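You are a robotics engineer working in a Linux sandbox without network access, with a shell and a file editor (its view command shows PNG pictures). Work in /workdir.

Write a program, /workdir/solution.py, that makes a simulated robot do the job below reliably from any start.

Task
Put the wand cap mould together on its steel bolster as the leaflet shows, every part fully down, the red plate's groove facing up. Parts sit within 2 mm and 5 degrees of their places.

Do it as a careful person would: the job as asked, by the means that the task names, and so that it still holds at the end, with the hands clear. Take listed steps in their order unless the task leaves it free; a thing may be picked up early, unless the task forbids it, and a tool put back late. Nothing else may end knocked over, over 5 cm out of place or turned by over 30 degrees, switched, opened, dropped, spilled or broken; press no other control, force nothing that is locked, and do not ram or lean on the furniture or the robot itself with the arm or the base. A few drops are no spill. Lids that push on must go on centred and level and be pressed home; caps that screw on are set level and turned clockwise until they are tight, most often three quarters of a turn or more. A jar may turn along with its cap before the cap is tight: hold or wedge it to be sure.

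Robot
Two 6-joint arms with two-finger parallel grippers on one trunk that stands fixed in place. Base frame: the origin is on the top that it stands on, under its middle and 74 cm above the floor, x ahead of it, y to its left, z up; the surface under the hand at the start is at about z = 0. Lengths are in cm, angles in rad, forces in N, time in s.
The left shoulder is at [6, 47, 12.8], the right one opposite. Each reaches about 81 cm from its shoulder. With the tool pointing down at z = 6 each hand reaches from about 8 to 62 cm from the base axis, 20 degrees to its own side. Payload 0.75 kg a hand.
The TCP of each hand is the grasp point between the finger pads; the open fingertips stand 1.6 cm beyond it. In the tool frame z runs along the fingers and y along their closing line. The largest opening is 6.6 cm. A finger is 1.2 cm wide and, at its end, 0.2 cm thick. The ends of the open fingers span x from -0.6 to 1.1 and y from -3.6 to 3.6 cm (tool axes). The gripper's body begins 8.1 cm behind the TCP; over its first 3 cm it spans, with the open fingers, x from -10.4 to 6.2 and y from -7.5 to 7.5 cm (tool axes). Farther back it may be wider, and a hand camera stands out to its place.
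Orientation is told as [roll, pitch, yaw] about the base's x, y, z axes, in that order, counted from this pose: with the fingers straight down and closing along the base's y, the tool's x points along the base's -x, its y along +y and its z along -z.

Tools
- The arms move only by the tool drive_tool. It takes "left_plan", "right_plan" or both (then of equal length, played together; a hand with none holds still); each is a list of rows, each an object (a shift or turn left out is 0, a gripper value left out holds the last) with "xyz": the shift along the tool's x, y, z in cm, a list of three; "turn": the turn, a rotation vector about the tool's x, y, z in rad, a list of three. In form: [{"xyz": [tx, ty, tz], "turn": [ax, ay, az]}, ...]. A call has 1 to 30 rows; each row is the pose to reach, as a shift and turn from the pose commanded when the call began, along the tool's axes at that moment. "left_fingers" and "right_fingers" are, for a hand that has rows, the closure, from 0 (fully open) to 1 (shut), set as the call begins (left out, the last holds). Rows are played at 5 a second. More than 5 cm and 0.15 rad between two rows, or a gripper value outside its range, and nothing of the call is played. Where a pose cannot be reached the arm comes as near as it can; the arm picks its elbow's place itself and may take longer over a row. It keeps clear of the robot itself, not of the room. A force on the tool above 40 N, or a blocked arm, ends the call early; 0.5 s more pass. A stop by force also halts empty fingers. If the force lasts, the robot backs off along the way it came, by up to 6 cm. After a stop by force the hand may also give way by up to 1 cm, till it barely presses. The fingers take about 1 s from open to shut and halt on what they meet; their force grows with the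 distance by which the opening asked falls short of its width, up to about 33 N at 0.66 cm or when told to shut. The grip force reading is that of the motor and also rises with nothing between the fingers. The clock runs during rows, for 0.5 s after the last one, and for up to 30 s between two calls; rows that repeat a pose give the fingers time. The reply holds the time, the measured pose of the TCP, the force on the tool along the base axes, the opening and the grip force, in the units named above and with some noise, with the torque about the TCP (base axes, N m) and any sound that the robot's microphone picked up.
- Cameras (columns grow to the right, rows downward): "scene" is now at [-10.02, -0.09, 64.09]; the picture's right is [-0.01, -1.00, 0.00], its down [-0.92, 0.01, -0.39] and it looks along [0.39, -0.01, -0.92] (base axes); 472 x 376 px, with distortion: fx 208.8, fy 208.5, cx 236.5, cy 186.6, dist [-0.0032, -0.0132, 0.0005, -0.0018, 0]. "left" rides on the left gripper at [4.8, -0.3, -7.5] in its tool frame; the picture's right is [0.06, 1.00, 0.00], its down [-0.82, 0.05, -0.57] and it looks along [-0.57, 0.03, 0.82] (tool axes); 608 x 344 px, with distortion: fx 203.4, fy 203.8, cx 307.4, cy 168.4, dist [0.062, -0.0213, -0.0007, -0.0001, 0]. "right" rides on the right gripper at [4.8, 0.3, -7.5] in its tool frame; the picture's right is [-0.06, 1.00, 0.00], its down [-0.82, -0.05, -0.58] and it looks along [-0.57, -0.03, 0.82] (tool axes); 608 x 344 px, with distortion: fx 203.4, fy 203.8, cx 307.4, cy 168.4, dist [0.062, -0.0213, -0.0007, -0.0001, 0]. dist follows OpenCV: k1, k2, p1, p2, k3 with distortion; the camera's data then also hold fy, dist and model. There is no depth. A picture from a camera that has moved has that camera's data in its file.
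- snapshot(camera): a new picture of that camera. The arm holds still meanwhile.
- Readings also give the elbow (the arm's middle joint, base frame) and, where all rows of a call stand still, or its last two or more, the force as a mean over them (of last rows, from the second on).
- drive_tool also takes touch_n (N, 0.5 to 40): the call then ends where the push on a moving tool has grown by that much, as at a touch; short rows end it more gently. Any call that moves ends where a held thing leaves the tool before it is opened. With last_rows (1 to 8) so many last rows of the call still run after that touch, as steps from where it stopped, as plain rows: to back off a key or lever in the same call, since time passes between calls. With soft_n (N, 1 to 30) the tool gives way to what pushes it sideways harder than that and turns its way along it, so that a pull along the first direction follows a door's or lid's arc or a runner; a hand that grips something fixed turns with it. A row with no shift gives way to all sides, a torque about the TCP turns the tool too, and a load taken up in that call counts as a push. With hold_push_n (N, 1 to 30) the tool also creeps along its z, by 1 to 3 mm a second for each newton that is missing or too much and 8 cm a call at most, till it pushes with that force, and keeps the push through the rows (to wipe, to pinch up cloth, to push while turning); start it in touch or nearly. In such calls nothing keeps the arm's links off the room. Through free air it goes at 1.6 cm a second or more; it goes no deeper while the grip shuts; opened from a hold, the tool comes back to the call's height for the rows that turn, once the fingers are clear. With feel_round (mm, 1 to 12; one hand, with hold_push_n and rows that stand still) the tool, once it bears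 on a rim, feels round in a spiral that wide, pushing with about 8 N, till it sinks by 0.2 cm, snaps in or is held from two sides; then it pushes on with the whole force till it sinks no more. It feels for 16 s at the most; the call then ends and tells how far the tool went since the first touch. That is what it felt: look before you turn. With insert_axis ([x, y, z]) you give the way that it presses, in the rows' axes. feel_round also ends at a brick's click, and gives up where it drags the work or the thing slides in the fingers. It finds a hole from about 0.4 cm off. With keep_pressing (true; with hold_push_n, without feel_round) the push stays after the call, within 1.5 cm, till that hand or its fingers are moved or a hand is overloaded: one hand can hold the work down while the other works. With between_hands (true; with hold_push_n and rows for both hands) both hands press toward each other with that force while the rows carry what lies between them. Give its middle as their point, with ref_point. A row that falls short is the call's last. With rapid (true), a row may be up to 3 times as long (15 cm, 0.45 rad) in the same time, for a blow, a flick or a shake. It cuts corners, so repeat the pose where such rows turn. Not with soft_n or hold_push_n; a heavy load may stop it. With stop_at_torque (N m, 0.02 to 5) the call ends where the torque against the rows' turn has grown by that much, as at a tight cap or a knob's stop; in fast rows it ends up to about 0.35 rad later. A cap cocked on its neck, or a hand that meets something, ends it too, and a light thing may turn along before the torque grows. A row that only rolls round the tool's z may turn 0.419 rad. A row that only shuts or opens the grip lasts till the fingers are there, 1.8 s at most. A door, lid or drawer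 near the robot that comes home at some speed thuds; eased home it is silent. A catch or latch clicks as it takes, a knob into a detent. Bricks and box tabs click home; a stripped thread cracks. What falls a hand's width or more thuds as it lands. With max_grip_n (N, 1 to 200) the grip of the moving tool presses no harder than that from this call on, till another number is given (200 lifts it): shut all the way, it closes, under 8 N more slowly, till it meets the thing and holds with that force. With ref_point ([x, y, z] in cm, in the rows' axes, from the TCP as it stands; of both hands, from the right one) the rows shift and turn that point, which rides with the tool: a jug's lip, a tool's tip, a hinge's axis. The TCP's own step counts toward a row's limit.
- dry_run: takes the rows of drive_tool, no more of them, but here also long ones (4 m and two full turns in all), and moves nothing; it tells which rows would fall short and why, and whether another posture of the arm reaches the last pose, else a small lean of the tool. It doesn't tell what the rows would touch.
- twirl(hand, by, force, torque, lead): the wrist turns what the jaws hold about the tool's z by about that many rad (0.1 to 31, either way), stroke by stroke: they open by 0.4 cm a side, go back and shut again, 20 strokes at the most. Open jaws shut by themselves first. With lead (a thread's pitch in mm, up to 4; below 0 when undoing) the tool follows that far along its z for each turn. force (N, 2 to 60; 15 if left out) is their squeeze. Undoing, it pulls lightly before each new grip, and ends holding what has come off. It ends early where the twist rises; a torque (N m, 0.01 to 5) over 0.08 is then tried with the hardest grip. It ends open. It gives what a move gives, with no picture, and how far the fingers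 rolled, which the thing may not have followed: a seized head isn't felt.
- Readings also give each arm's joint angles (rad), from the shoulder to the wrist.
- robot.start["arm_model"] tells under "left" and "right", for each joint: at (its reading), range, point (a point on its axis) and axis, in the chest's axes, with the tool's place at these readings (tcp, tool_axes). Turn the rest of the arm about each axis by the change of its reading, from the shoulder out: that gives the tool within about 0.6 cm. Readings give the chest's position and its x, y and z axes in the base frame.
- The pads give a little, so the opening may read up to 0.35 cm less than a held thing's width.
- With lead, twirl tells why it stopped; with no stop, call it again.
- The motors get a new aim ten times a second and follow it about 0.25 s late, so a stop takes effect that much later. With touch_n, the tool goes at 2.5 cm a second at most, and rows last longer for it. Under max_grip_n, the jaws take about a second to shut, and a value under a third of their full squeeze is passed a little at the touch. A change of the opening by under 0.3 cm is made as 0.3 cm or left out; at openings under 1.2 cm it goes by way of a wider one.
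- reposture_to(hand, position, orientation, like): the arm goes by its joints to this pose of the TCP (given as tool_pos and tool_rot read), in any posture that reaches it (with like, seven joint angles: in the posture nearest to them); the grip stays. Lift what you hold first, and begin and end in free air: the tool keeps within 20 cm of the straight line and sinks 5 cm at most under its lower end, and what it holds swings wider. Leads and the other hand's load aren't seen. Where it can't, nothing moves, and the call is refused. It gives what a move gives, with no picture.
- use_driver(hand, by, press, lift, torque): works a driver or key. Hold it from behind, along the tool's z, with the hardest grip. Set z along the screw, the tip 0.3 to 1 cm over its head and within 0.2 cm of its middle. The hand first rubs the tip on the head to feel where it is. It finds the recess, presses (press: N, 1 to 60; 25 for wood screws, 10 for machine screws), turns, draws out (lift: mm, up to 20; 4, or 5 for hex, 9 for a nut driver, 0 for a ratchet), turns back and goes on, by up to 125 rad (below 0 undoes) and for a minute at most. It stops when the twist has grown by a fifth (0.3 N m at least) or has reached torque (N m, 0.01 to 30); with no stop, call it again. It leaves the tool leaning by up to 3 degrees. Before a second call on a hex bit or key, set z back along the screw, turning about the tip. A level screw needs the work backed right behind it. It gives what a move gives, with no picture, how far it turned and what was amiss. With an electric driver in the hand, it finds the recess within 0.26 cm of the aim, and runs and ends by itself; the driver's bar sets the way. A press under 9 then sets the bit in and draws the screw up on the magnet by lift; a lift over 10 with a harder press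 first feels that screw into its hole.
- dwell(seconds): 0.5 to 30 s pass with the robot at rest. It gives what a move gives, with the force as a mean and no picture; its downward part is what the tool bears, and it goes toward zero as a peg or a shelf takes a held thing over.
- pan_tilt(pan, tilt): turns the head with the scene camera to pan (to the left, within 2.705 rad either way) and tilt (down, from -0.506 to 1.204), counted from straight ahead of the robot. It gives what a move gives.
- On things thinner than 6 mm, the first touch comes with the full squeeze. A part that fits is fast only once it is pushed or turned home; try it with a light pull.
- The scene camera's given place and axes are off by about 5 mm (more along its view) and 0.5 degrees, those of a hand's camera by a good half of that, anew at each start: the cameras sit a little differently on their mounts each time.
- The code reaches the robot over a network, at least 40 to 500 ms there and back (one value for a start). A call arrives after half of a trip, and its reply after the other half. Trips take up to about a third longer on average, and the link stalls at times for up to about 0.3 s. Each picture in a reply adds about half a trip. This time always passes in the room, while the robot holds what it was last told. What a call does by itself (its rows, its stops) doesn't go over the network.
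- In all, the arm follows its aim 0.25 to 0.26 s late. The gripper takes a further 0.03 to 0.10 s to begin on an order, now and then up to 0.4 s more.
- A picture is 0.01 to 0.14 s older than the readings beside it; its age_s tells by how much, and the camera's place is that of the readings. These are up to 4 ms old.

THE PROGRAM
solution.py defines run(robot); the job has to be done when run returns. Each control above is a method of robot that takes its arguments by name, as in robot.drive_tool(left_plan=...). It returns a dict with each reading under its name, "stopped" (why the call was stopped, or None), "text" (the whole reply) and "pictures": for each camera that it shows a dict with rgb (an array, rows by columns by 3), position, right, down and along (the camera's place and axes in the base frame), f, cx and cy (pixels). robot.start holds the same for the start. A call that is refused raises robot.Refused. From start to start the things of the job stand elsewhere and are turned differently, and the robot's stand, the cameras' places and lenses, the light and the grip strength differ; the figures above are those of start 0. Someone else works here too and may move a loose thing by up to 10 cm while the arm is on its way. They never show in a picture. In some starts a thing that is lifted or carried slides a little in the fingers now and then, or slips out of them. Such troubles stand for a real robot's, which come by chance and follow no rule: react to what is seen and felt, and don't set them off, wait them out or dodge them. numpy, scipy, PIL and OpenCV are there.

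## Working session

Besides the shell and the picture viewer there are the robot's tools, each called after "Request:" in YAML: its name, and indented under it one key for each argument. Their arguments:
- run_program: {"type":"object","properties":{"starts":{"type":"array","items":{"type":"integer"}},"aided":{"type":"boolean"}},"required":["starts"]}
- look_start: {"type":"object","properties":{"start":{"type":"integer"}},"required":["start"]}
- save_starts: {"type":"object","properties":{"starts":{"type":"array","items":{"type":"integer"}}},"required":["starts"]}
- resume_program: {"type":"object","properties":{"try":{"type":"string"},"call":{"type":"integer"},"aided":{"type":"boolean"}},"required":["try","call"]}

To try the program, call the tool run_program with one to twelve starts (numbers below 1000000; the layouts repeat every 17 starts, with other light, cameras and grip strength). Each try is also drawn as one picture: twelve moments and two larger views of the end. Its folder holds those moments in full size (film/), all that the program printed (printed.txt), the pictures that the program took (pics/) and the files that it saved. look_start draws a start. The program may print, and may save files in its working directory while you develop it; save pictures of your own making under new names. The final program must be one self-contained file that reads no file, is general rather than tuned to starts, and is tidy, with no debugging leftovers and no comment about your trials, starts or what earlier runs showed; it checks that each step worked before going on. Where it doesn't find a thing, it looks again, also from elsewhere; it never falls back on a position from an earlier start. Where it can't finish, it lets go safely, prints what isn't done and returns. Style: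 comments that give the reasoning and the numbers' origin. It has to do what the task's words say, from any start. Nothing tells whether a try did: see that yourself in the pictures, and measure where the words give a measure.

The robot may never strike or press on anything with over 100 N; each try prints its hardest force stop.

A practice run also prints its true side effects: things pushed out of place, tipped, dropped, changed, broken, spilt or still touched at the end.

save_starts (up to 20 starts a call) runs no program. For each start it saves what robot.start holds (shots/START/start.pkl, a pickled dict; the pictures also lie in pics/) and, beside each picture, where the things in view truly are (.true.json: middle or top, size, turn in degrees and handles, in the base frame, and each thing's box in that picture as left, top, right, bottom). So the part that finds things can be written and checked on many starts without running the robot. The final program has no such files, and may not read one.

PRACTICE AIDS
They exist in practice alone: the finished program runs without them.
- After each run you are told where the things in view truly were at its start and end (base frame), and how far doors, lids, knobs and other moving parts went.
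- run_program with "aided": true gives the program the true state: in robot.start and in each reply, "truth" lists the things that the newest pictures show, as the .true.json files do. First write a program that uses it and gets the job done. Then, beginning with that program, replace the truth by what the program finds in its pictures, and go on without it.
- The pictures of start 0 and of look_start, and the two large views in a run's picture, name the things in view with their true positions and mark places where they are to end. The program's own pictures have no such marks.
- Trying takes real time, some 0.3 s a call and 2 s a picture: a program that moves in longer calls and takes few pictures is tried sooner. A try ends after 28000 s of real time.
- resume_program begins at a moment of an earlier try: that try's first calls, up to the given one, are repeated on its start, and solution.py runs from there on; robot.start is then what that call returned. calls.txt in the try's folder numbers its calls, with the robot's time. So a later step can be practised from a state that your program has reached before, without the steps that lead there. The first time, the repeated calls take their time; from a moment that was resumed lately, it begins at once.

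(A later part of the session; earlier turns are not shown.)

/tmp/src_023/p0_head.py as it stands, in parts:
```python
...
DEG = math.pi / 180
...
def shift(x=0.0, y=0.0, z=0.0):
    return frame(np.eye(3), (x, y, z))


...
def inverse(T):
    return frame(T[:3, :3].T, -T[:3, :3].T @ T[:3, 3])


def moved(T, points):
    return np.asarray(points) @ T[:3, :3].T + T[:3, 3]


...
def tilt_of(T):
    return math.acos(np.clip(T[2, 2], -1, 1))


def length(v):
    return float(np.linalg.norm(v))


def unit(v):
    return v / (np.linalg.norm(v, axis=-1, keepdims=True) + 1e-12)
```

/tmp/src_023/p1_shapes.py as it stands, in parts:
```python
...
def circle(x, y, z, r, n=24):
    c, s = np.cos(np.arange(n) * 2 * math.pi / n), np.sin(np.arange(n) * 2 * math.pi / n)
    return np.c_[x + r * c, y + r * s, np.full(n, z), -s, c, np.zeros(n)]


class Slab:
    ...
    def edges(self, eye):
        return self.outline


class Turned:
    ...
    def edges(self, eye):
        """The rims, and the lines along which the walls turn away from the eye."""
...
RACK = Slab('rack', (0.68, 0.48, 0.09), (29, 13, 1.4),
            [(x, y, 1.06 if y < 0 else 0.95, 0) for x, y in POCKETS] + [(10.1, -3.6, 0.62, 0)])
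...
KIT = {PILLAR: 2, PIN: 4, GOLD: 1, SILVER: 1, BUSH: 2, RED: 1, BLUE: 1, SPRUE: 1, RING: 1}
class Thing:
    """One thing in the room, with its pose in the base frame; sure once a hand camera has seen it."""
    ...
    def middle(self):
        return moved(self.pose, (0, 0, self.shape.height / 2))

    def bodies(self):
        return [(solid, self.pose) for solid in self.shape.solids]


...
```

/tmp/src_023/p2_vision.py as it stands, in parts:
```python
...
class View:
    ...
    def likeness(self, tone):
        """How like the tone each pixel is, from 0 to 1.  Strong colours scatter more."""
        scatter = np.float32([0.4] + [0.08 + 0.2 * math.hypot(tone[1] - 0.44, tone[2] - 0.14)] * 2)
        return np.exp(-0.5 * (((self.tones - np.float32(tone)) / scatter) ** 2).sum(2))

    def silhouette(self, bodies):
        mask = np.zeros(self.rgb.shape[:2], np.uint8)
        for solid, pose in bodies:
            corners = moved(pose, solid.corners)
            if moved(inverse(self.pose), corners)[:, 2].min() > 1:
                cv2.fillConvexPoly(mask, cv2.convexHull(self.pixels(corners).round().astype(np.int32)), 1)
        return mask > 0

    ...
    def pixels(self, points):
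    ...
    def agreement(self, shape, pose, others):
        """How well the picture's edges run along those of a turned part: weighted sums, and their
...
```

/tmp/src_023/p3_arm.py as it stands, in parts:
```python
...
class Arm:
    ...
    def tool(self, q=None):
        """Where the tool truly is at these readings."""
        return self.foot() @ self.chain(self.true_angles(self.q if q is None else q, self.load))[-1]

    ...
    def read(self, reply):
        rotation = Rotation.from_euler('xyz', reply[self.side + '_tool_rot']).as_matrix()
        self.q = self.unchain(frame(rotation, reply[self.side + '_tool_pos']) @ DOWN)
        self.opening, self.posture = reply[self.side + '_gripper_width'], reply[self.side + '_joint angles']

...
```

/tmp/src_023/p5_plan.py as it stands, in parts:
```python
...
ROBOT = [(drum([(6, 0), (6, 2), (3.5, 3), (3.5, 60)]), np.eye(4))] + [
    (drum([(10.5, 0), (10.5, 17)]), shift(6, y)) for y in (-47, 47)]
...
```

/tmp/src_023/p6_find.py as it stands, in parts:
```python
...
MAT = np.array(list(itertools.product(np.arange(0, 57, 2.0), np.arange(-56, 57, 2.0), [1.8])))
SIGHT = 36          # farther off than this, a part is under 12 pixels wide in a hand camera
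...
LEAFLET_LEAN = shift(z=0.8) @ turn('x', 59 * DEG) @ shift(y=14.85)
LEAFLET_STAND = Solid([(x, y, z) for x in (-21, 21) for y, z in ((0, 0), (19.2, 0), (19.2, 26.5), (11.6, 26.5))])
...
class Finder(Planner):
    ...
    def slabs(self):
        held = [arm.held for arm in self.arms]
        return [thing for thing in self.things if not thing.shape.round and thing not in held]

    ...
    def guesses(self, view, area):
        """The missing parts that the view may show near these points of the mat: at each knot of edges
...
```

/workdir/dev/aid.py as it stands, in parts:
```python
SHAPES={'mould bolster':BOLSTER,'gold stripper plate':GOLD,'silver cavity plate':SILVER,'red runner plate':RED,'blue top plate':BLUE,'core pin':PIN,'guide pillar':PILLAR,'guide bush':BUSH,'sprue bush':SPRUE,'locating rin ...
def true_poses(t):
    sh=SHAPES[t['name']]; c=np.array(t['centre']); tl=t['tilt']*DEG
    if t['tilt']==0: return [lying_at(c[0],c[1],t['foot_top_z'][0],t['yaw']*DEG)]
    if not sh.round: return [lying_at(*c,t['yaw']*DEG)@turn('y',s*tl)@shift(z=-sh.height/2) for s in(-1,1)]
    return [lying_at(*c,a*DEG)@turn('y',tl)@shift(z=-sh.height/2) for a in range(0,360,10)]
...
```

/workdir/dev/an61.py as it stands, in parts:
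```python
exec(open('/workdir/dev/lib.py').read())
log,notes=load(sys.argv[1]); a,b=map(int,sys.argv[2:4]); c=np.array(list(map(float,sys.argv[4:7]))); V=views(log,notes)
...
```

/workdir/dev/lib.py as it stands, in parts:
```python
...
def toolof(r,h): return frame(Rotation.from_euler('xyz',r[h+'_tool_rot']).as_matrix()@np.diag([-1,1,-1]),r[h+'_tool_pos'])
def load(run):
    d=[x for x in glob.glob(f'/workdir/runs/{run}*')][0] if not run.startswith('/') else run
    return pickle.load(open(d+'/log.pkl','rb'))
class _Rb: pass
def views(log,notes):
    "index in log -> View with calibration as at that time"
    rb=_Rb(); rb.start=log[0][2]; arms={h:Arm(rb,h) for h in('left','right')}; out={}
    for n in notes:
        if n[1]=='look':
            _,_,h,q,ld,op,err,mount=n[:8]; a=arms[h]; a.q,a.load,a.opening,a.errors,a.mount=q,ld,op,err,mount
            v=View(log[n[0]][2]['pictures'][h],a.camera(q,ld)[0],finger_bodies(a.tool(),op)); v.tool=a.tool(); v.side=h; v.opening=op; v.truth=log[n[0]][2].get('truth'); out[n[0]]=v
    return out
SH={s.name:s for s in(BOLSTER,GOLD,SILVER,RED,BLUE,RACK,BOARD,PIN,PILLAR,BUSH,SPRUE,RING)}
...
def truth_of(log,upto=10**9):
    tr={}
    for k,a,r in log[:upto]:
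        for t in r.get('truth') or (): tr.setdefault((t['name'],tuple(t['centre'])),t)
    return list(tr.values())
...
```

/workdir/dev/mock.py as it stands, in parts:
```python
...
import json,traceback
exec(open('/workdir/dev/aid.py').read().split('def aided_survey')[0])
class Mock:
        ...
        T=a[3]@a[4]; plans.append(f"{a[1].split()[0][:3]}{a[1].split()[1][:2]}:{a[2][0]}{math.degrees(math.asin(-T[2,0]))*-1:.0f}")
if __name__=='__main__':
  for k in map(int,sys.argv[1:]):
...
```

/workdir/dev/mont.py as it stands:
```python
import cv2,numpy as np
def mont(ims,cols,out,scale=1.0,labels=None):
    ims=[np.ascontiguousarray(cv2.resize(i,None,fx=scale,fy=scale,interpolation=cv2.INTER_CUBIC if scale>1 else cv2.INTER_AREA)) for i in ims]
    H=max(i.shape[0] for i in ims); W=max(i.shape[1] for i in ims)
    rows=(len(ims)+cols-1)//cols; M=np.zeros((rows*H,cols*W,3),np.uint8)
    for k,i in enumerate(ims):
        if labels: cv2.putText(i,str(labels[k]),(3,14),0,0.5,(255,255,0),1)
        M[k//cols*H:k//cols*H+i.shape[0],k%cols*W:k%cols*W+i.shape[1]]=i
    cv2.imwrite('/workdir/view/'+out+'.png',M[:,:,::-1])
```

View /workdir/view/a.png

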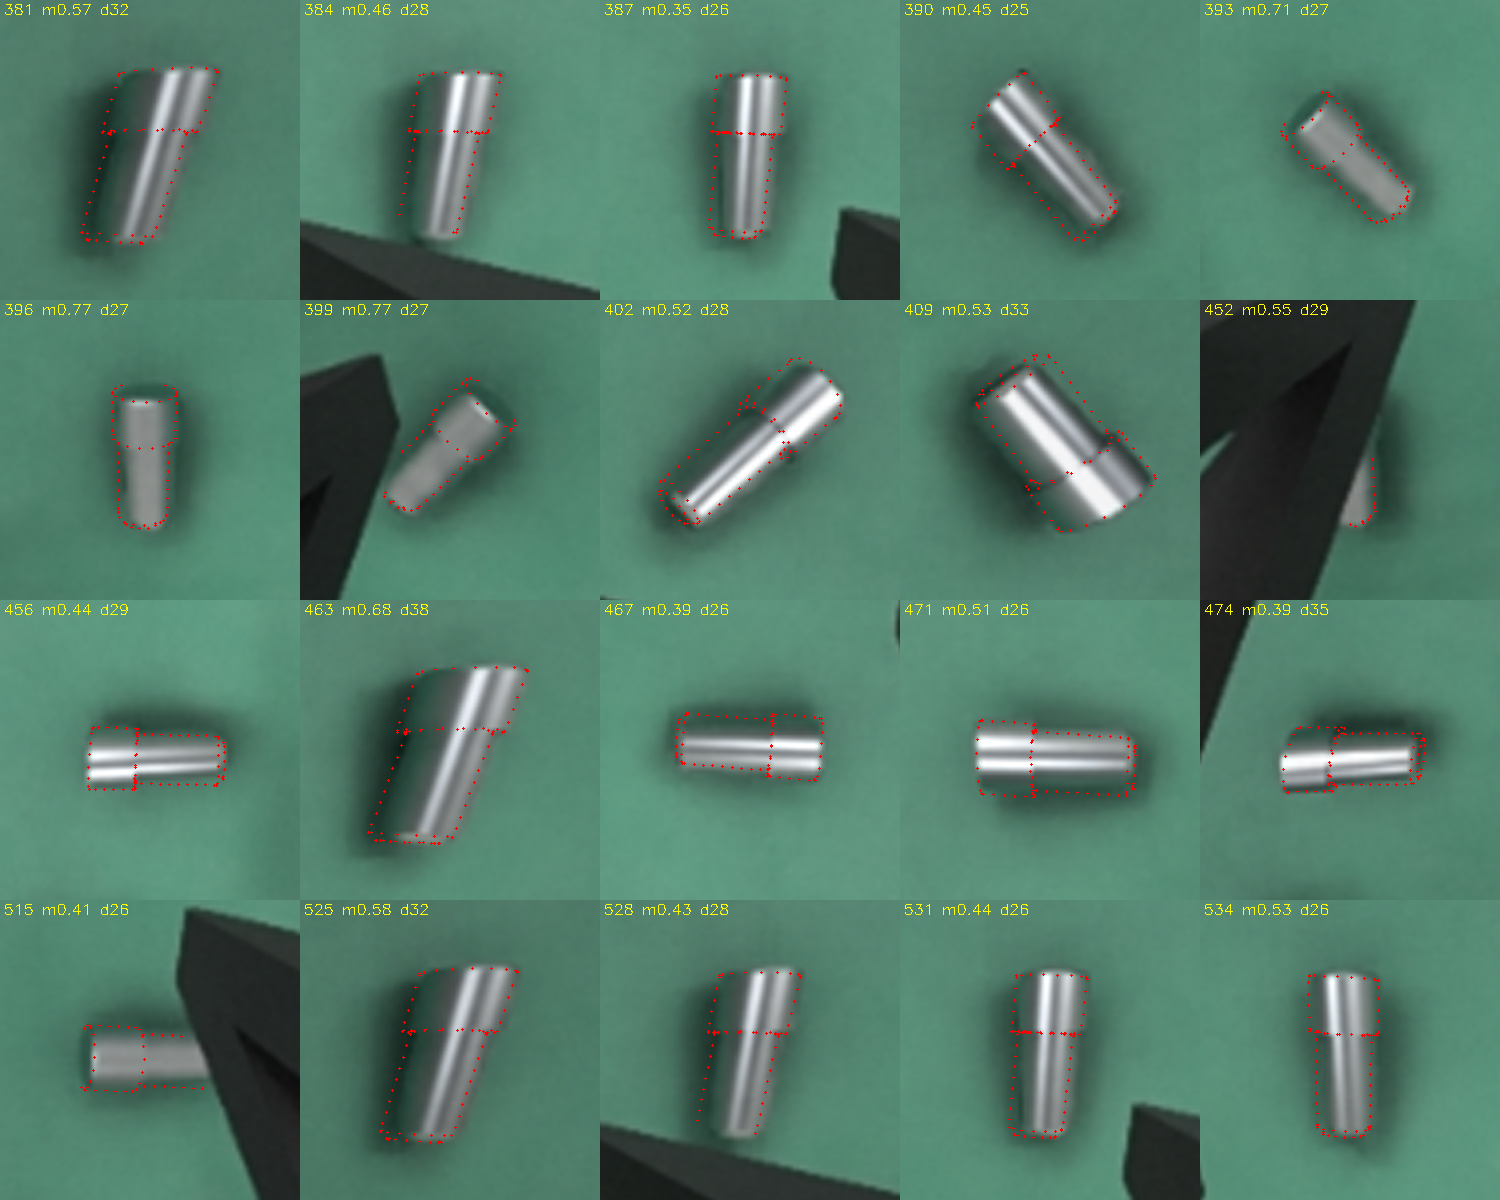

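```bash
cd /workdir && ls dev; ls runs | sed 's/_start.*//' | sort | uniq -c | tail -9; grep -l "guesses(" dev/*.py; cat dev/aid.py | head -40
```

```text
aid.py
an1.py
an10.py
an11.py
an12.py
an13.py
an14.py
an15.py
an16.py
an17.py
an18.py
an19.py
an2.py
an20.py
an21.py
an22.py
an23.py
an24.py
an25.py
an26.py
an27.py
an28.py
an29.py
an3.py
an30.py
an31.py
an32.py
an33.py
an34.py
an35.py
an36.py
an37.py
an38.py
an39.py
an4.py
an40.py
an41.py
an42.py
an43.py
an44.py
an45.py
an46.py
an47.py
an48.py
an49.py
an5.py
an50.py
an51.py
an52.py
an53.py
an54.py
an55.py
an56.py
an57.py
an58.py
an6.py
an60.py
an61.py
an7.py
an8.py
an9.py
base.py
build.py
ds.py
ed.py
exp_push.py
lib.py
mock.py
mont.py
odd.py
rec.py
show.py
tr.py
vis0.py
x3.py
x4.py
x5.py
x6.py
x7.py
      2 015
      6 016
      6 017
      6 018
     11 019
      4 020
     12 021
      9 022
     10 023
dev/an27.py
dev/an30.py
SHAPES={'mould bolster':BOLSTER,'gold stripper plate':GOLD,'silver cavity plate':SILVER,'red runner plate':RED,'blue top plate':BLUE,'core pin':PIN,'guide pillar':PILLAR,'guide bush':BUSH,'sprue bush':SPRUE,'locating ring':RING,'plate board':BOARD,'core rack':RACK}
def true_poses(t):
    sh=SHAPES[t['name']]; c=np.array(t['centre']); tl=t['tilt']*DEG
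    if t['tilt']==0: return [lying_at(c[0],c[1],t['foot_top_z'][0],t['yaw']*DEG)]
    if not sh.round: return [lying_at(*c,t['yaw']*DEG)@turn('y',s*tl)@shift(z=-sh.height/2) for s in(-1,1)]
    return [lying_at(*c,a*DEG)@turn('y',tl)@shift(z=-sh.height/2) for a in range(0,360,10)]
def aided_survey(self):
    for arm in self.arms: arm.anchor(); self.drive(arm,self.rest(arm))
    r=self.robot.snapshot(camera='scene'); note('scene'); seen={}
    def merge(tr):
        for t in tr or (): seen.setdefault((t['name'],tuple(t['centre'])),dict(t))
    merge(r['truth']); merge(self.robot.start['truth'])
    def build():
        for k,t in seen.items():
            if t['name'] in SHAPES and 'thing' not in t:
                t['thing']=Thing(SHAPES[t['name']],true_poses(t)[0]); self.things.append(t['thing'])
    self.screens=[(block((-21,21),(-1,1),(0,26)),lying_at(42,2,0,-88*DEG))][:0]
    build(); self.bolster=[t for t in self.things if t.shape is BOLSTER][0]; B0=self.bolster.pose
    lf=[t for t in seen.values() if t['name']=='mould leaflet'] or [{'centre':[48,0],'yaw':-90}]
    self.screens=[(Solid([(x,y,z) for x in(-21,21) for y,z in((-9.6,0),(9.6,0),(9.6,26.5),(2,26.5))]),lying_at(*lf[0]['centre'][:2],0,lf[0]['yaw']*DEG))]
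    for arm in self.arms[::-1]: self.calibrate(arm)
    note('sweep')
    for v in self.sweep(np.ones(len(MAT)),0.0,8): pass
    for k,a,r in _rec.log: merge(r.get('truth'))
    build(); D=self.bolster.pose@inverse(B0); note('gauge',D)
    for k,t in seen.items():
        if t['name']=='mould leaflet': self.screens=[(Solid([(x,y,z) for x in(-21,21) for y,z in((-9.6,0),(9.6,0),(9.6,26.5),(2,26.5))]),lying_at(*t['centre'][:2],0,t['yaw']*DEG))]
        if 'thing' in t and t['thing'] not in self.calibration.marks: t['thing'].pose=D@t['thing'].pose
    for k,t in seen.items():
        if 'thing' in t and t['tilt']:
            th=t['thing']; p=D[:3,:3]@t['centre']+D[:3,3]; arm=self.arms[int(p[1]>3)]
            self.travel(arm,next(self.vantages(arm,p,16 if th.shape.round else 22,25*DEG))); v=arm.look()
            f=max((fit([v],th.shape,D@P,spread([.2,.2,.15,.05,.05,.05]),[]) for P in true_poses(t)),key=lambda f:f.support); th.pose=f.pose; note('fit','tilted',th.shape.name,f.pose,f.support)
Job.survey=aided_survey
```

```bash
cd /workdir && export OMP_NUM_THREADS=1; cat > dev/an62.py <<'EOF'
# features of all guesses in all logged hunts
exec(open('/workdir/dev/lib.py').read())
exec(open('/workdir/dev/aid.py').read().split('def aided_survey')[0])
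def episodes(log,notes,V):
    eps=[];cur=None;first=True
    for n in notes:
        if n[1]=='look':
            v=V[n[0]]
            if abs(v.tool[2,3]-17)<1.0 and abs(tilt_of(v.tool)/DEG-158)<2 and v.opening>6:
                if cur is None: cur=[]; eps.append((first,cur))
                cur.append(n[0])
        elif n[1] in('plan','trouble'):
            cur=None; first=first and n[1]!='plan'
    return [(f,e) for f,e in eps if len(e)>=2]
def world(log,notes,V,ep):
    rb=_Rb(); rb.start=log[0][2]; F=Finder(rb); T={}
    for i in ep:
        for t in log[i][2].get('truth') or (): T[(t['name'],tuple(np.round(t['centre'])))]=t
    T=list(T.values()); cal={}
    for n in notes:
        if n[0]<=ep[-1] and n[1]=='fit' and n[2]=='cal' and n[5]>0.75: cal[n[3]]=n[4]
    B=[t for t in truth_of(log,ep[0]) if t['name']=='mould bolster'][0]; D=np.r_[cal['bolster'][:2,3]-B['centre'][:2],0]
    for t in T:
        sh=SHAPES.get(t['name'])
        if sh and not sh.round:
            P=shift(*D)@true_poses(t)[0]
            if sh.name in cal and length((cal[sh.name]-P)[:3,3])<1: P=cal[sh.name]
            F.things.append(Thing(sh,P))
    lf=[n for n in notes if n[1]=='scan' and n[2]=='leaflet']
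    F.screens=[(LEAFLET_STAND,lf[-1][4]@inverse(LEAFLET_LEAN))]
    return F,T,D
if __name__=='__main__':
  for run in sys.argv[1:]:
    log,notes=load(run); V=views(log,notes); out=[]; later=0
    for first,ep in episodes(log,notes,V):
        later+=not first
        if later>3: break
        ep=ep[:24]; F,T,D=world(log,notes,V,ep); A=[V[i] for i in ep]
        if first: want=[s for s in KIT if s.round]
        else: want=[SH[[n for n in notes if n[1]=='plan' and n[0]<ep[0]][-1][2]]]
        if not want[0].round: continue
        F.missing=lambda: want
        for v in A:
            for th in F.slabs():
                for x,y in v.pixels(moved(th.pose,v.edges(th.shape,th.pose,F.bodies(th))[:,:3])): cv2.circle(v.explained,(round(x),round(y)),2,1,-1)
        G=[(k,g) for k,v in enumerate(A) for g in F.guesses(v,MAT)]
        others=F.bodies(*[t for t in F.things if t.shape is RACK])+F.screens+ROBOT; LK={}
        for k,(sh,P) in G:
            m=Thing(sh,P).middle(); t=min(T,key=lambda t:length(m-D-t['centre'])); d=length(m-D-t['centre'])
            rows=[]
            for j,v in enumerate(A):
                if length((v.pose-P)[:3,3])<SIGHT+2:
                    s=v.agreement(sh,P,others)
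                    if s[1].sum()>0:
                        if (j,sh.name) not in LK: LK[j,sh.name]=v.likeness(sh.tone)
                        if (j,'mat') not in LK: LK[j,'mat']=v.likeness((0,0,0)); LK[j,'free']=~v.silhouette(v.fingers)
                        mask=v.silhouette([(s_,P) for s_ in sh.solids]).astype(np.uint8)
                        core=cv2.erode(mask,np.ones((5,5)))>0; around=(cv2.dilate(mask,np.ones((15,15)))-cv2.dilate(mask,np.ones((5,5))))>0
                        core&=LK[j,'free']; around&=LK[j,'free']
                        c=[LK[j,key][z].sum()/(z.sum()+1.) for key in(sh.name,'mat') for z in(core,around)]
                        rows.append((j,s,c,unit((v.pose-P)[:3,3])))
            out.append(dict(run=run,first=first,ep=ep[0],k=k,view=ep[k],shape=sh.name,P=P,near=t['name'],d=d,tc=t['centre'],ttilt=t['tilt'],rows=rows))
    pickle.dump(out,open(f'/tmp/g62_{run}.pkl','wb')); print(run,len(out),flush=True)
EOF
R=$(ls runs | grep -E '^0(19|2[0-3])_'); echo $R | wc -w; (time (echo $R | xargs -n 4 -P 2 python dev/an62.py)) > /tmp/an62.out 2>&1 &
sleep 560; cat /tmp/an62.out | tr '\n' ' '
```

```text
46
019_start42 913 019_start36 955 019_start43 676 Traceback (most recent call last):   File "/workdir/dev/an62.py", line 62, in <module>     out.append(dict(run=run,first=first,ep=ep[0],k=k,view=ep[k],shape=sh.name,P=P,near=t['name'],d=d,tc=t['centre'],ttilt=t['tilt'],rows=rows))                                                                                                                           ~^^^^^^^^ KeyError: 'tilt' 019_start45 876 019_start48 942 019_start49 797 Traceback (most recent call last):   File "/workdir/dev/an62.py", line 62, in <module>     out.append(dict(run=run,first=first,ep=ep[0],k=k,view=ep[k],shape=sh.name,P=P,near=t['name'],d=d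,tc=t['centre'],ttilt=t['tilt'],rows=rows))                                                                                                                           ~^^^^^^^^ KeyError: 'tilt' 
```

```bash
cd /workdir && export OMP_NUM_THREADS=1; pkill xargs; pkill -f an62.py; sed -i "s/ttilt=t\['tilt'\]/ttilt=t.get('tilt',0)/; s/        if later>3: break/        if later>3: break\n        if first and not run.startswith('023'): continue/" dev/an62.py; R=$(for r in $(ls runs | grep -E '^0(19|2[0-3])_' | sort -r); do [ -f /tmp/g62_$r.pkl ] || echo $r; done); (echo $R | xargs -n 3 -P 2 python dev/an62.py) > /tmp/an62.out 2>&1 &
sleep 5; echo started
```

```text
started
```

```bash
cd /workdir && export OMP_NUM_THREADS=1; cat dev/an54.py; cat dev/exp_push.py | head -40; cat /tmp/an62.out | tr '\n' ' '
```

```text
exec(open('/workdir/dev/lib.py').read())
import collections
S=collections.Counter(); M=collections.Counter()
for r in sorted(glob.glob('/workdir/runs/01[89]*')+glob.glob('/workdir/runs/02*')):
    try: log,notes=load(r)
    except Exception: continue
    seq=[];ys=collections.defaultdict(list); side=None; first=False; lows=[]
    for n in notes:
        if n[1]=='plan': lean=180-tilt_of(n[5])/DEG; first=True; side=n[3]
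        if n[1]=='fit' and n[2]=='grip' and first and SH[n[3]].round: ys[side].append(n[6][1]); first=False
        if n[1]=='lower': lows.append(n)
        if n[1]=='lowered':
            _,_,name,h,end,gates,sits=n; ok=h<max(gates[-1]-0.9,end+0.3)
            st=max([l[3] for l in lows if abs(l[2][2]-gates[0])<0.45] or [0])
            S[name]+=1; M[name]+=not ok
            if name in('core pin','guide pillar') or not ok: seq.append(('%s'%name[-3:])+('' if ok else 'X')+('(%.1f,l%.0f)'%(st,lean) if st>0.3 or not ok else ''))
            lows=[]
    print(r[-11:],' '.join(seq),{k:round(float(np.median(v)),2) for k,v in ys.items()})
print(S,M)
_centre = Job.centre
def _more(self):
    _centre(self)
    rng = np.random.default_rng(int(abs(self.bolster.pose[0, 3]) * 1000))
    for k in range(3):
        a = rng.uniform(0, 6.28)
        note('upset', a)
        self.push(self.seats[-1].thing, 0.45 * np.array([math.cos(a), math.sin(a)]))
        self.seats[-1].thing.pose = self.place_of(self.seats[-1])
        _centre(self)
Job.centre = _more
```

```bash
cd /workdir && export OMP_NUM_THREADS=1; cat > dev/an63.py <<'EOF'
# extracts sprue / ring insertion records (with views) from all logs
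exec(open('/workdir/dev/lib.py').read())
out=[]
for r in sorted(glob.glob('/workdir/runs/01[89]*')+glob.glob('/workdir/runs/02*')):
    try: log,notes=load(r)
    except Exception: continue
    try: V=views(log,notes)
    except Exception: continue
    name=None; k=0; prev=None
    for n in notes:
        if n[1]=='plan': name=n[2]; lean=180-tilt_of(n[5])/DEG; hold=n[5]; k=0; prev=n[4]; sgn=np.sign(-(hold[:3,:3].T@[0,0,1])[0])
        if name not in('sprue bush','locating ring'): continue
        T=[t for t in log[n[0]][2].get('truth') or () if t['name']==name]; B=[t for t in log[n[0]][2].get('truth') or () if t['name']=='blue top plate']
        if n[1]=='fit' and n[2] in('pre','grip') and n[3]==name:
            v=V[n[0]]; v.picture={k_:x for k_,x in v.picture.items()}
            out.append(dict(run=r[-11:],i=n[0],kind=n[2],name=name,view=v,pose=n[4],support=n[5],step=n[6],prev=prev,truth=T[0] if T else None,k=k,lean=lean*sgn)); prev=n[4]
        if n[1]=='lowered':
            out.append(dict(run=r[-11:],i=n[0],kind='lowered',name=name,h=n[3],sits=n[6],truth=T[0] if T else None,blue=B[0] if B else None,k=k,lean=lean*sgn)); k+=1
pickle.dump(out,open('/tmp/sr.pkl','wb'))
for name in('sprue bush','locating ring'):
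    print(name)
    L=[o for o in out if o['kind']=='lowered' and o['name']==name and o['truth']]
    import collections; C=collections.defaultdict(list)
    for o in L: C[(round(o['lean']),min(o['k'],1))].append(o['truth']['centre'][2]<(8.6 if name[0]=='s' else 8.9))
    for k in sorted(C): print('  lean',k[0],'retry' if k[1] else 'first',sum(C[k]),'/',len(C[k]))
    for o in L:
        if o['truth']['centre'][2]>=(8.6 if name[0]=='s' else 8.9): print('    ',o['run'],o['i'],'k',o['k'],'lean %.0f h %.2f sits t%.0f'%(o['lean'],o['h'],tilt_of(o['sits'])/DEG),o['truth']['centre'],o['truth']['tilt'],o['blue'] and o['blue']['centre'])
EOF
python dev/an63.py; cat /tmp/an62.out | tr '\n' ' '
```

```text
sprue bush
  lean -27 first 5 / 5
  lean -20 first 8 / 10
  lean -20 retry 2 / 2
  lean -12 first 27 / 31
  lean -12 retry 2 / 9
     018_start34 696 k 0 lean -20 h 0.90 sits t2 [32.5, 3.2, 9.4] 2 [32.5, 2.8, 7.3]
     020_start42 703 k 0 lean -12 h 0.97 sits t1 [31.8, 0.7, 9.4] 1 [31.9, 0.4, 7.3]
     021_start51 761 k 0 lean -20 h 0.86 sits t2 [32.5, 3.2, 9.4] 2 [32.4, 2.7, 7.3]
     021_start53 1083 k 0 lean -12 h 0.80 sits t2 [29.3, 1.4, 9.4] 2 [29.2, 0.9, 7.3]
     022_start65 803 k 0 lean -12 h 0.75 sits t1 [30.6, 2.9, 9.4] 2 [30.6, 2.4, 7.3]
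     022_start65 820 k 1 lean -12 h 0.95 sits t2 [30.6, 2.8, 9.4] 3 [30.6, 2.4, 7.3]
     022_start65 836 k 2 lean -12 h 0.93 sits t2 [30.7, 2.8, 9.4] 2 [30.6, 2.4, 7.3]
     022_start65 853 k 3 lean -12 h 0.91 sits t2 [30.5, 2.9, 9.4] 3 [30.6, 2.5, 7.3]
     022_start65 869 k 4 lean -12 h 0.95 sits t2 [30.6, 3.0, 9.4] 2 [30.6, 2.5, 7.3]
     022_start65 885 k 5 lean -12 h 0.11 sits t0 [30.6, 2.6, 8.6] 1 [30.6, 2.6, 7.3]
     023_start74 728 k 0 lean -12 h 1.09 sits t2 [32.0, 2.8, 9.4] 2 [32.0, 2.5, 7.3]
     023_start74 745 k 1 lean -12 h 0.67 sits t14 [32.1, 3.2, 9.5] 25 [32.0, 2.5, 7.3]
     023_start74 760 k 2 lean -12 h -0.01 sits t0 [31.8, 3.0, 9.5] 23 [32.0, 2.5, 7.3]
locating ring
  lean -12 first 1 / 1
  lean 8 first 18 / 19
  lean 16 first 21 / 25
  lean 16 retry 1 / 2
  lean 26 first 2 / 3
     020_start43 692 k 0 lean 8 h 0.17 sits t1 [25.6, 1.6, 8.9] 3 [25.6, 1.6, 7.3]
     021_start55 715 k 0 lean 26 h 0.09 sits t0 [26.7, -2.7, 8.9] 2 [26.7, -2.6, 7.3]
     021_start57 749 k 0 lean 16 h 0.84 sits t3 [31.7, 2.7, 10.0] 1 [31.8, 2.7, 7.3]
     022_start65 927 k 0 lean 16 h 1.01 sits t3 [30.6, 2.4, 10.0] 1 [30.6, 2.6, 7.3]
     022_start65 940 k 1 lean 16 h 0.07 sits t1 [30.5, 2.3, 8.9] 4 [30.5, 2.5, 7.3]
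     023_start73 761 k 0 lean 16 h 0.11 sits t1 [29.5, 1.7, 8.9] 2 [29.5, 1.7, 7.3]
     023_start74 917 k 0 lean 16 h 0.35 sits t18 [32.0, 2.7, 9.3] 18 [32.0, 2.6, 7.3]
```

```bash
cd /workdir && export OMP_NUM_THREADS=1; cat > dev/an64.py <<'EOF'
# aim error of each sprue / ring insertion: (true offset from the seat) - (believed offset), on the way down, in mould axes and tool axes
exec(open('/workdir/dev/lib.py').read())
key=sys.argv[1]; ref='blue top plate' if key=='sprue bush' else 'sprue bush'; rows=[]
for r in sorted(glob.glob('/workdir/runs/02[0-9]*')+glob.glob('/workdir/runs/019*')):
    try: log,notes=load(r)
    except Exception: continue
    on=False; E=[]; look=None
    for n in notes:
        if n[1]=='plan': on=n[2]==key; lean=180-tilt_of(n[5])/DEG; side=n[3]; E=[]; k=0
        if not on: continue
        if n[1]=='fit' and n[2]=='mould': M=n
        if n[1]=='fit' and n[2]=='grip': G=n
        if n[1]=='lower' and n[2][2]>1.42:
            T={t['name']:t for t in log[n[0]][2].get('truth') or ()}
            if key in T and ref in T: E.append(np.r_[np.array(T[key]['centre'])[:2]-T[ref]['centre'][:2]-n[2][:2],n[2][:2],T[key]['centre'][2]-(8.07 if key[0]=='s' else 8.585)-n[2][2]]); tool=toolof(log[n[0]][2],side); G0=G
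        if n[1]=='lowered' and E:
            E=np.array(E); e=E[:,:2].mean(0); x=unit(tool[:2,0]); y=np.array([-x[1],x[0]]); a=M[4][:2,0]
            print(r[-11:],side[0],'k%d l%.0f'%(k,lean),'aim err tool x %.2f y %.2f z %.2f'%(e@x,e@y,E[:,4].mean()),'| last miss x %.2f y %.2f'%(E[-1,2:4]@x,E[-1,2:4]@y),'| x.long %.1f'%abs(x@a),'mould z %.2f s%.2f n%d'%(M[4][2,3],M[5],M[7]),'grip',G0[6][[0,2]].round(2),'s%.2f'%G0[5],'h %.2f'%n[3],'MISS' if n[3]>0.5 else '')
            rows.append((e@x,e@y,M[4][2,3],E[:,4].mean(),lean)); E=[]; k+=1
R=np.array(rows); print(R.mean(0),R.std(0)); print(np.corrcoef(R.T)[0])
EOF
python dev/an64.py "sprue bush"
```

```text
Traceback (most recent call last):
  File "/workdir/dev/an64.py", line 15, in <module>
    if key in T and ref in T: E.append(np.r_[np.array(T[key]['centre'])[:2]-T[ref]['centre'][:2]-n[2][:2],n[2][:2],T[key]['centre'][2]-(8.07 if key[0]=='s' else 8.585)-n[2][2]]); tool=toolof(log[n[0]][2],side); G0=G
                                                                                                                                                                                        ~~~~~~^^^^^^^^^^^^^^^^^^^
  File "<string>", line 17, in toolof
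KeyError: 'right_tool_rot'
```

```bash
cd /workdir && export OMP_NUM_THREADS=1; sed -i "s/        if n\[1\]=='lower' and n\[2\]\[2\]>1.42:/        if n[1]=='lower' and n[2][2]>1.42 and 'right_tool_rot' in log[n[0]][2]:/" dev/an64.py; python dev/an64.py "sprue bush"; cat /tmp/an62.out | tr '\n' ' '
```

```text
019_start36 r k0 l12 aim err tool x 0.05 y 0.08 z 0.11 | last miss x 0.08 y -0.02 | x.long 1.0 mould z -0.03 s1.00 n90 grip [0.04 0.06] s0.85 h -0.13 
019_start37 r k0 l12 aim err tool x 0.27 y -0.02 z 0.12 | last miss x -0.02 y 0.05 | x.long 0.9 mould z -0.03 s0.86 n92 grip [-0.   -0.02] s0.89 h 0.11 
019_start38 r k0 l12 aim err tool x 0.00 y -0.11 z 0.12 | last miss x -0.05 y 0.00 | x.long 0.5 mould z -0.12 s0.91 n112 grip [-0.07  0.14] s0.88 h -0.05 
019_start43 r k0 l12 aim err tool x 0.02 y 0.07 z 0.02 | last miss x 0.08 y 0.09 | x.long 0.9 mould z -0.04 s0.99 n86 grip [-0.12 -0.07] s0.89 h -0.01 
019_start45 r k0 l12 aim err tool x 0.08 y 0.05 z 0.16 | last miss x -0.02 y -0.03 | x.long 0.9 mould z -0.07 s0.92 n86 grip [-0.05  0.04] s0.92 h 0.03 
019_start47 r k0 l27 aim err tool x 0.05 y 0.09 z 0.10 | last miss x 0.00 y -0.03 | x.long 0.9 mould z -0.04 s0.89 n115 grip [-0.04  0.08] s0.78 h 0.06 
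019_start49 r k0 l20 aim err tool x -0.08 y -0.08 z -0.02 | last miss x -0.06 y -0.01 | x.long 1.0 mould z 0.04 s0.98 n96 grip [-0.04 -0.02] s0.93 h 0.27 
019_start50 r k0 l12 aim err tool x -0.05 y -0.01 z 0.07 | last miss x -0.03 y 0.07 | x.long 0.7 mould z 0.06 s0.91 n99 grip [-0.02 -0.04] s0.87 h 0.25 
020_start40 r k0 l12 aim err tool x 0.02 y 0.08 z 0.16 | last miss x 0.02 y -0.07 | x.long 0.5 mould z 0.05 s0.95 n111 grip [-0.   -0.02] s0.91 h -0.11 
020_start42 r k0 l12 aim err tool x 0.20 y 0.12 z 0.32 | last miss x 0.04 y -0.02 | x.long 1.0 mould z 0.24 s0.67 n89 grip [-0.01  0.01] s0.89 h 0.97 MISS
020_start42 r k1 l12 aim err tool x 0.00 y 0.06 z 0.09 | last miss x -0.09 y -0.18 | x.long 1.0 mould z -0.05 s1.00 n93 grip [-0.02  0.02] s0.80 h -0.02 
020_start43 r k0 l12 aim err tool x 0.03 y 0.08 z 0.05 | last miss x -0.03 y 0.02 | x.long 0.9 mould z -0.02 s0.98 n86 grip [-0.07 -0.02] s0.90 h 0.10 
020_start48 r k0 l12 aim err tool x 0.01 y 0.01 z 0.17 | last miss x 0.01 y -0.02 | x.long 1.0 mould z 0.01 s0.75 n80 grip [0.02 0.04] s0.83 h -0.09 
021_start51 r k0 l20 aim err tool x 0.14 y -0.01 z 0.48 | last miss x -0.14 y -0.02 | x.long 1.0 mould z 0.21 s0.86 n95 grip [-0.15  0.14] s0.87 h 0.86 MISS
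021_start51 r k1 l20 aim err tool x 0.09 y -0.08 z 0.43 | last miss x 0.03 y -0.03 | x.long 1.0 mould z 0.11 s0.84 n96 grip [-0.02  0.05] s0.79 h -0.13 
021_start52 r k0 l20 aim err tool x 0.10 y -0.06 z 0.05 | last miss x 0.00 y 0.00 | x.long 1.0 mould z -0.10 s0.97 n101 grip [-0.03  0.04] s0.87 h -0.10 
021_start53 r k0 l12 aim err tool x 0.29 y -0.04 z 0.50 | last miss x 0.07 y -0.08 | x.long 1.0 mould z 0.22 s0.86 n80 grip [-0.07  0.  ] s0.83 h 0.80 MISS
021_start53 r k1 l12 aim err tool x 0.24 y -0.01 z 0.42 | last miss x 0.05 y -0.04 | x.long 1.0 mould z 0.15 s0.99 n82 grip [ 0.01 -0.01] s0.86 h -0.32 
021_start55 r k0 l12 aim err tool x 0.06 y -0.10 z 0.05 | last miss x 0.01 y 0.02 | x.long 0.5 mould z -0.10 s0.92 n108 grip [-0.03  0.03] s0.90 h -0.06 
021_start56 r k0 l27 aim err tool x 0.07 y 0.01 z 0.02 | last miss x 0.02 y -0.05 | x.long 0.9 mould z 0.01 s0.93 n120 grip [-0.11  0.2 ] s1.00 h 0.00 
021_start57 r k0 l12 aim err tool x -0.08 y 0.10 z 0.26 | last miss x -0.06 y -0.10 | x.long 0.5 mould z -0.02 s0.93 n116 grip [ 0.02 -0.01] s0.79 h -0.08 
021_start59 r k0 l12 aim err tool x 0.01 y 0.07 z 0.04 | last miss x 0.01 y 0.02 | x.long 1.0 mould z -0.07 s1.00 n84 grip [-0.03  0.06] s0.89 h 0.02 
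021_start60 r k0 l12 aim err tool x 0.11 y -0.08 z 0.22 | last miss x 0.02 y 0.01 | x.long 0.9 mould z -0.10 s0.92 n96 grip [-0.07  0.05] s0.88 h -0.05 
021_start61 r k0 l20 aim err tool x 0.14 y 0.04 z 0.19 | last miss x 0.02 y 0.08 | x.long 1.0 mould z 0.10 s0.82 n95 grip [ 0.   -0.03] s0.90 h 0.12 
022_start53 r k0 l12 aim err tool x -0.04 y -0.03 z 0.09 | last miss x 0.03 y 0.02 | x.long 1.0 mould z -0.17 s0.97 n86 grip [-0.07  0.03] s0.82 h 0.10 
022_start54 r k0 l12 aim err tool x 0.06 y -0.10 z 0.06 | last miss x -0.02 y -0.04 | x.long 0.9 mould z 0.00 s0.98 n88 grip [-0.04 -0.06] s0.87 h 0.04 
022_start58 r k0 l12 aim err tool x -0.02 y -0.00 z 0.08 | last miss x -0.05 y -0.09 | x.long 0.9 mould z -0.09 s0.95 n82 grip [-0.07  0.02] s0.80 h 0.06 
022_start62 r k0 l12 aim err tool x 0.25 y 0.12 z 0.13 | last miss x -0.01 y 0.07 | x.long 0.8 mould z -0.07 s0.84 n94 grip [0.01 0.01] s0.93 h 0.06 
022_start63 r k0 l12 aim err tool x 0.05 y -0.09 z 0.13 | last miss x -0.04 y -0.04 | x.long 0.6 mould z -0.14 s0.93 n97 grip [-0.04  0.08] s0.92 h -0.05 
022_start64 r k0 l27 aim err tool x -0.03 y -0.03 z 0.02 | last miss x -0.04 y 0.03 | x.long 0.9 mould z -0.05 s0.86 n112 grip [-0.05  0.01] s0.92 h 0.12 
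022_start65 r k0 l12 aim err tool x 0.33 y 0.10 z 0.54 | last miss x -0.05 y -0.03 | x.long 1.0 mould z 0.38 s0.79 n82 grip [-0.03  0.06] s0.91 h 0.75 MISS
022_start65 r k1 l12 aim err tool x 0.21 y 0.08 z 0.32 | last miss x -0.02 y 0.06 | x.long 1.0 mould z 0.22 s0.94 n83 grip [ 0.01 -0.03] s0.87 h 0.95 MISS
022_start65 r k2 l12 aim err tool x 0.29 y -0.11 z 0.39 | last miss x -0.07 y -0.00 | x.long 1.0 mould z 0.25 s0.90 n82 grip [ 0.01 -0.02] s0.82 h 0.93 MISS
022_start65 r k3 l12 aim err tool x 0.32 y 0.15 z 0.36 | last miss x 0.14 y -0.04 | x.long 1.0 mould z 0.27 s0.88 n82 grip [ 0. -0.] s0.84 h 0.91 MISS
022_start65 r k4 l12 aim err tool x 0.37 y 0.11 z 0.35 | last miss x 0.01 y -0.02 | x.long 1.0 mould z 0.25 s0.87 n83 grip [0. 0.] s0.84 h 0.95 MISS
022_start65 r k5 l12 aim err tool x 0.12 y 0.05 z 0.42 | last miss x 0.21 y -0.18 | x.long 1.0 mould z 0.30 s0.83 n84 grip [0. 0.] s0.78 h 0.11 
022_start66 r k0 l20 aim err tool x 0.11 y 0.02 z 0.14 | last miss x -0.03 y -0.04 | x.long 0.9 mould z 0.02 s0.90 n92 grip [0.03 0.04] s0.95 h 0.11 
022_start67 r k0 l12 aim err tool x 0.07 y -0.04 z 0.17 | last miss x -0.08 y 0.12 | x.long 1.0 mould z -0.00 s1.00 n81 grip [-0.06  0.  ] s0.77 h 0.16 
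023_start68 r k0 l20 aim err tool x 0.02 y -0.05 z -0.03 | last miss x 0.31 y -0.20 | x.long 1.0 mould z -0.00 s0.93 n98 grip [-0.06  0.17] s0.95 h 0.04 
023_start69 r k0 l20 aim err tool x -0.10 y 0.04 z 0.00 | last miss x -0.01 y -0.04 | x.long 1.0 mould z -0.01 s0.97 n97 grip [ 0.01 -0.  ] s0.90 h 0.09 
023_start70 r k0 l12 aim err tool x 0.09 y -0.07 z 0.04 | last miss x -0.04 y 0.03 | x.long 1.0 mould z -0.02 s0.99 n94 grip [-0.01  0.07] s0.82 h -0.05 
023_start71 r k0 l12 aim err tool x 0.02 y 0.23 z 0.09 | last miss x -0.02 y -0.12 | x.long 0.9 mould z 0.01 s0.53 n80 grip [-0.   -0.01] s0.96 h 0.38 
023_start72 r k0 l12 aim err tool x 0.03 y 0.02 z 0.16 | last miss x 0.03 y 0.04 | x.long 0.5 mould z -0.03 s0.90 n101 grip [-0.05  0.04] s0.83 h -0.00 
023_start73 r k0 l27 aim err tool x 0.01 y 0.01 z 0.03 | last miss x -0.01 y -0.01 | x.long 0.9 mould z 0.01 s0.92 n110 grip [-0.04  0.06] s0.90 h 0.05 
023_start74 r k0 l12 aim err tool x 0.14 y 0.04 z 0.18 | last miss x -0.02 y 0.02 | x.long 0.9 mould z -0.14 s0.93 n88 grip [-0.04  0.09] s0.77 h 1.09 MISS
023_start74 r k1 l12 aim err tool x 0.54 y 0.04 z 0.70 | last miss x 0.01 y -0.03 | x.long 1.0 mould z -0.04 s0.83 n111 grip [-0.27  0.26] s0.75 h 0.67 MISS
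023_start74 r k2 l12 aim err tool x 0.48 y 0.01 z 1.43 | last miss x -0.03 y -0.01 | x.long 1.0 mould z -0.05 s0.91 n121 grip [-0.43  0.6 ] s0.92 h -0.01 
023_start74 l k0 l12 aim err tool x -0.06 y 0.09 z 0.09 | last miss x 0.01 y -0.04 | x.long 0.7 mould z -0.03 s0.86 n94 grip [0.03 0.04] s0.96 h -0.06 
023_start79 r k0 l12 aim err tool x 0.12 y 0.04 z 0.17 | last miss x 0.01 y 0.01 | x.long 0.9 mould z -0.03 s0.91 n82 grip [0.07 0.01] s0.85 h 0.17 
023_start80 r k0 l12 aim err tool x -0.00 y 0.10 z 0.15 | last miss x -0.01 y 0.03 | x.long 0.7 mould z -0.03 s0.90 n96 grip [-0.04  0.05] s0.91 h 0.04 
[ 0.103  0.021  0.025  0.207 14.48 ] [0.141 0.076 0.128 0.239 4.7  ]
[ 1.     0.108  0.454  0.768 -0.245]
023_start80 816 
```

```bash
cd /workdir && export OMP_NUM_THREADS=1; ps aux --sort=-%cpu | head -4 | cut -c1-170; free -m | head -2; python dev/show.py 023_start74 pics 714 728 732 745 749 851
```

```text
USER       PID %CPU %MEM    VSZ   RSS TTY      STAT START   TIME COMMAND
root       676  0.7  0.0      0     0 ?        I    11:25   4:06 [kdamond.0]
               total        used        free      shared  buff/cache   available
Mem:            3984        1892         533          13        1806        2092
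```

View /workdir/view/a.png

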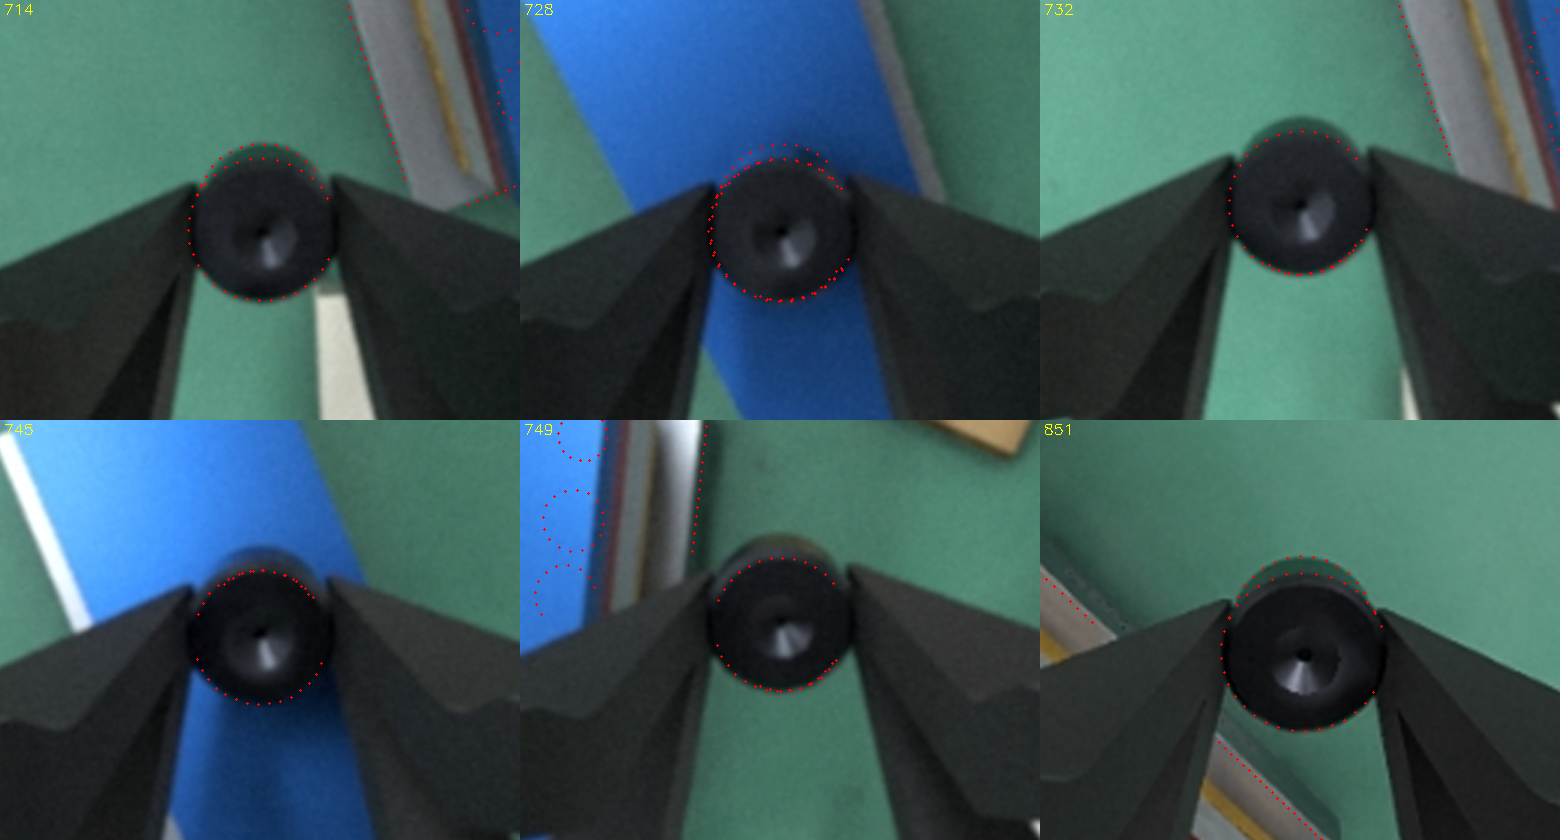

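```bash
cd /workdir && cat dev/an58.py; echo ------; cat dev/an57.py | head -30
```

```text
exec(open('/workdir/dev/lib.py').read())
import collections
E=collections.defaultdict(list)
for r in sorted(glob.glob('/workdir/runs/01[6-9]*')+glob.glob('/workdir/runs/02*')):
    try: log,notes=load(r)
    except Exception: continue
    V=None; after=False; first=False
    for j,n in enumerate(notes):
        if n[1]=='plan': after=False; first=True
        if n[1]=='lowered': after=True; continue
        if n[1]=='fit' and n[2]=='grip' and n[3] in('core pin','guide pillar') and notes[j+1][1]!='lowered' and tilt_of(n[4])<0.6:
            V=V or views(log,notes); v=V[n[0]]; sh=SH[n[3]]; mid=Thing(sh,n[4]).middle()
            T=[t for t in v.truth or [] if t['name']==n[3] and length(np.array(t['centre'])-mid)<1.5]
            if not T: continue
            true=T[0]['tilt']
            # expected pose
            P=inverse(inverse(v.tool)@n[4])@shift(*PINCH); 
            exp=n[4]
            for _ in range(6):
                pinch=inverse(inverse(v.tool)@exp)@shift(*PINCH); exp=n[4]@pinch@inverse(motion(n[6]))@inverse(pinch)
            pinch=inverse(inverse(v.tool)@exp)@shift(*PINCH)
            sw=lambda a,z=0: pinch@shift(z=z)@turn('y',a*DEG)@inverse(pinch)
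            loose=spread([0.5,0.04,0.5,0.01,0.25,0.01],pinch); mid2=spread([0.15,0.04,0.2,0.01,0.25,0.01],pinch)
            a=search(v,sh,exp,loose,(),12,[sw(x,z) for x in range(-24,25,6) for z in(-0.5,0,0.5)])
            F=[search(v,sh,exp@sw(x),spread([0.15,0.04,0.2,0.01,0.04,0.01],pinch),(),5) for x in range(-20,21,4)]
            b=max(F,key=lambda f:f.support); c=max(F,key=lambda f:f.support*f.count/(f.count+30))
            res=[tilt_of(x)/DEG for x in(n[4],a.pose,b.pose,c.pose)]
            for k,x in zip('oabc',res): E[after,k].append(x-true)
            if after or max(abs(x-true) for x in res)>4: print(r[-11:],n[0],after,n[3][-3:],'true',true,' '.join('%.0f(%.2f)'%(x,s) for x,s in zip(res,(n[5],a.support,b.support,c.support))))
for k,v in sorted(E.items()): v=np.abs(v); print(k,len(v),'mean %.1f'%v.mean(),'>2.5:',(v>2.5).sum())
------
exec(open('/workdir/dev/lib.py').read())
import collections
R=collections.defaultdict(list)
ST=Stack([(BLUE,shift(z=6.6))]); ST2=Stack([(BLUE,shift(z=6.6)),(BOLSTER,np.eye(4))])
for r in sorted(glob.glob('/workdir/runs/01[89]*')+glob.glob('/workdir/runs/02*')):
    log,notes=load(r); name=None; k=0; V=None
    for n in notes:
        if n[1]=='plan': name=n[2]; k=0
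        if n[1]=='lowered': k=9
        if n[1]=='fit' and n[2]=='grip': G=n[4]; gi=n[0]
        if n[1]=='fit' and n[2]=='mould' and name in('sprue bush','locating ring'):
            k+=1
            if k>2: continue
            V=V or views(log,notes); v=V[n[0]]; sh=SH[name]
            exp=n[4]@inverse(motion(n[6])); held=v.tool@inverse(V[gi].tool)@G
            others=[(s,held) for s in sh.solids]+([(s,exp@shift(z=6.7)) for s in SPRUE.solids] if sh is RING else [])
            T={t['name']:np.array(t['centre']) for t in truth_of(log[n[0]-4:n[0]+1]) if 'blue top' in t['name']}
            B=[np.array(t['centre']) for t in truth_of(log[:n[0]+1]) if 'bolster' in t['name']][-1]
            if not T: continue
            true=(list(T.values())[-1]-B)[:2]
            if k==1: R[name,'none'].append(-true)
            for zs in (0.15,0.06,0.03):
                f=fit([v],ST,exp,spread([0.15,0.15,zs,0.005,0.005,0.006]),others)
                P=moved(f.pose,(0,0,8))-moved(exp,(0,0,8))
                R[name,k,zs].append(P[:2]-true)
                f=fit([v],ST,exp,spread([0.15,0.15,zs,0.003,0.003,0.01],shift(z=8)),others)
                P=moved(f.pose,(0,0,8))-moved(exp,(0,0,8))
                R[name,k,zs,'top'].append(P[:2]-true)
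for k,v in sorted(R.items(),key=str):
    v=np.array(v); d=np.linalg.norm(v,axis=1); print(k,len(v),'mean',v.mean(0).round(2),'rms',np.sqrt((v**2).mean(0)).round(3),'>0.15:',(d>0.15).sum(),'>0.2:',(d>0.2).sum())
```

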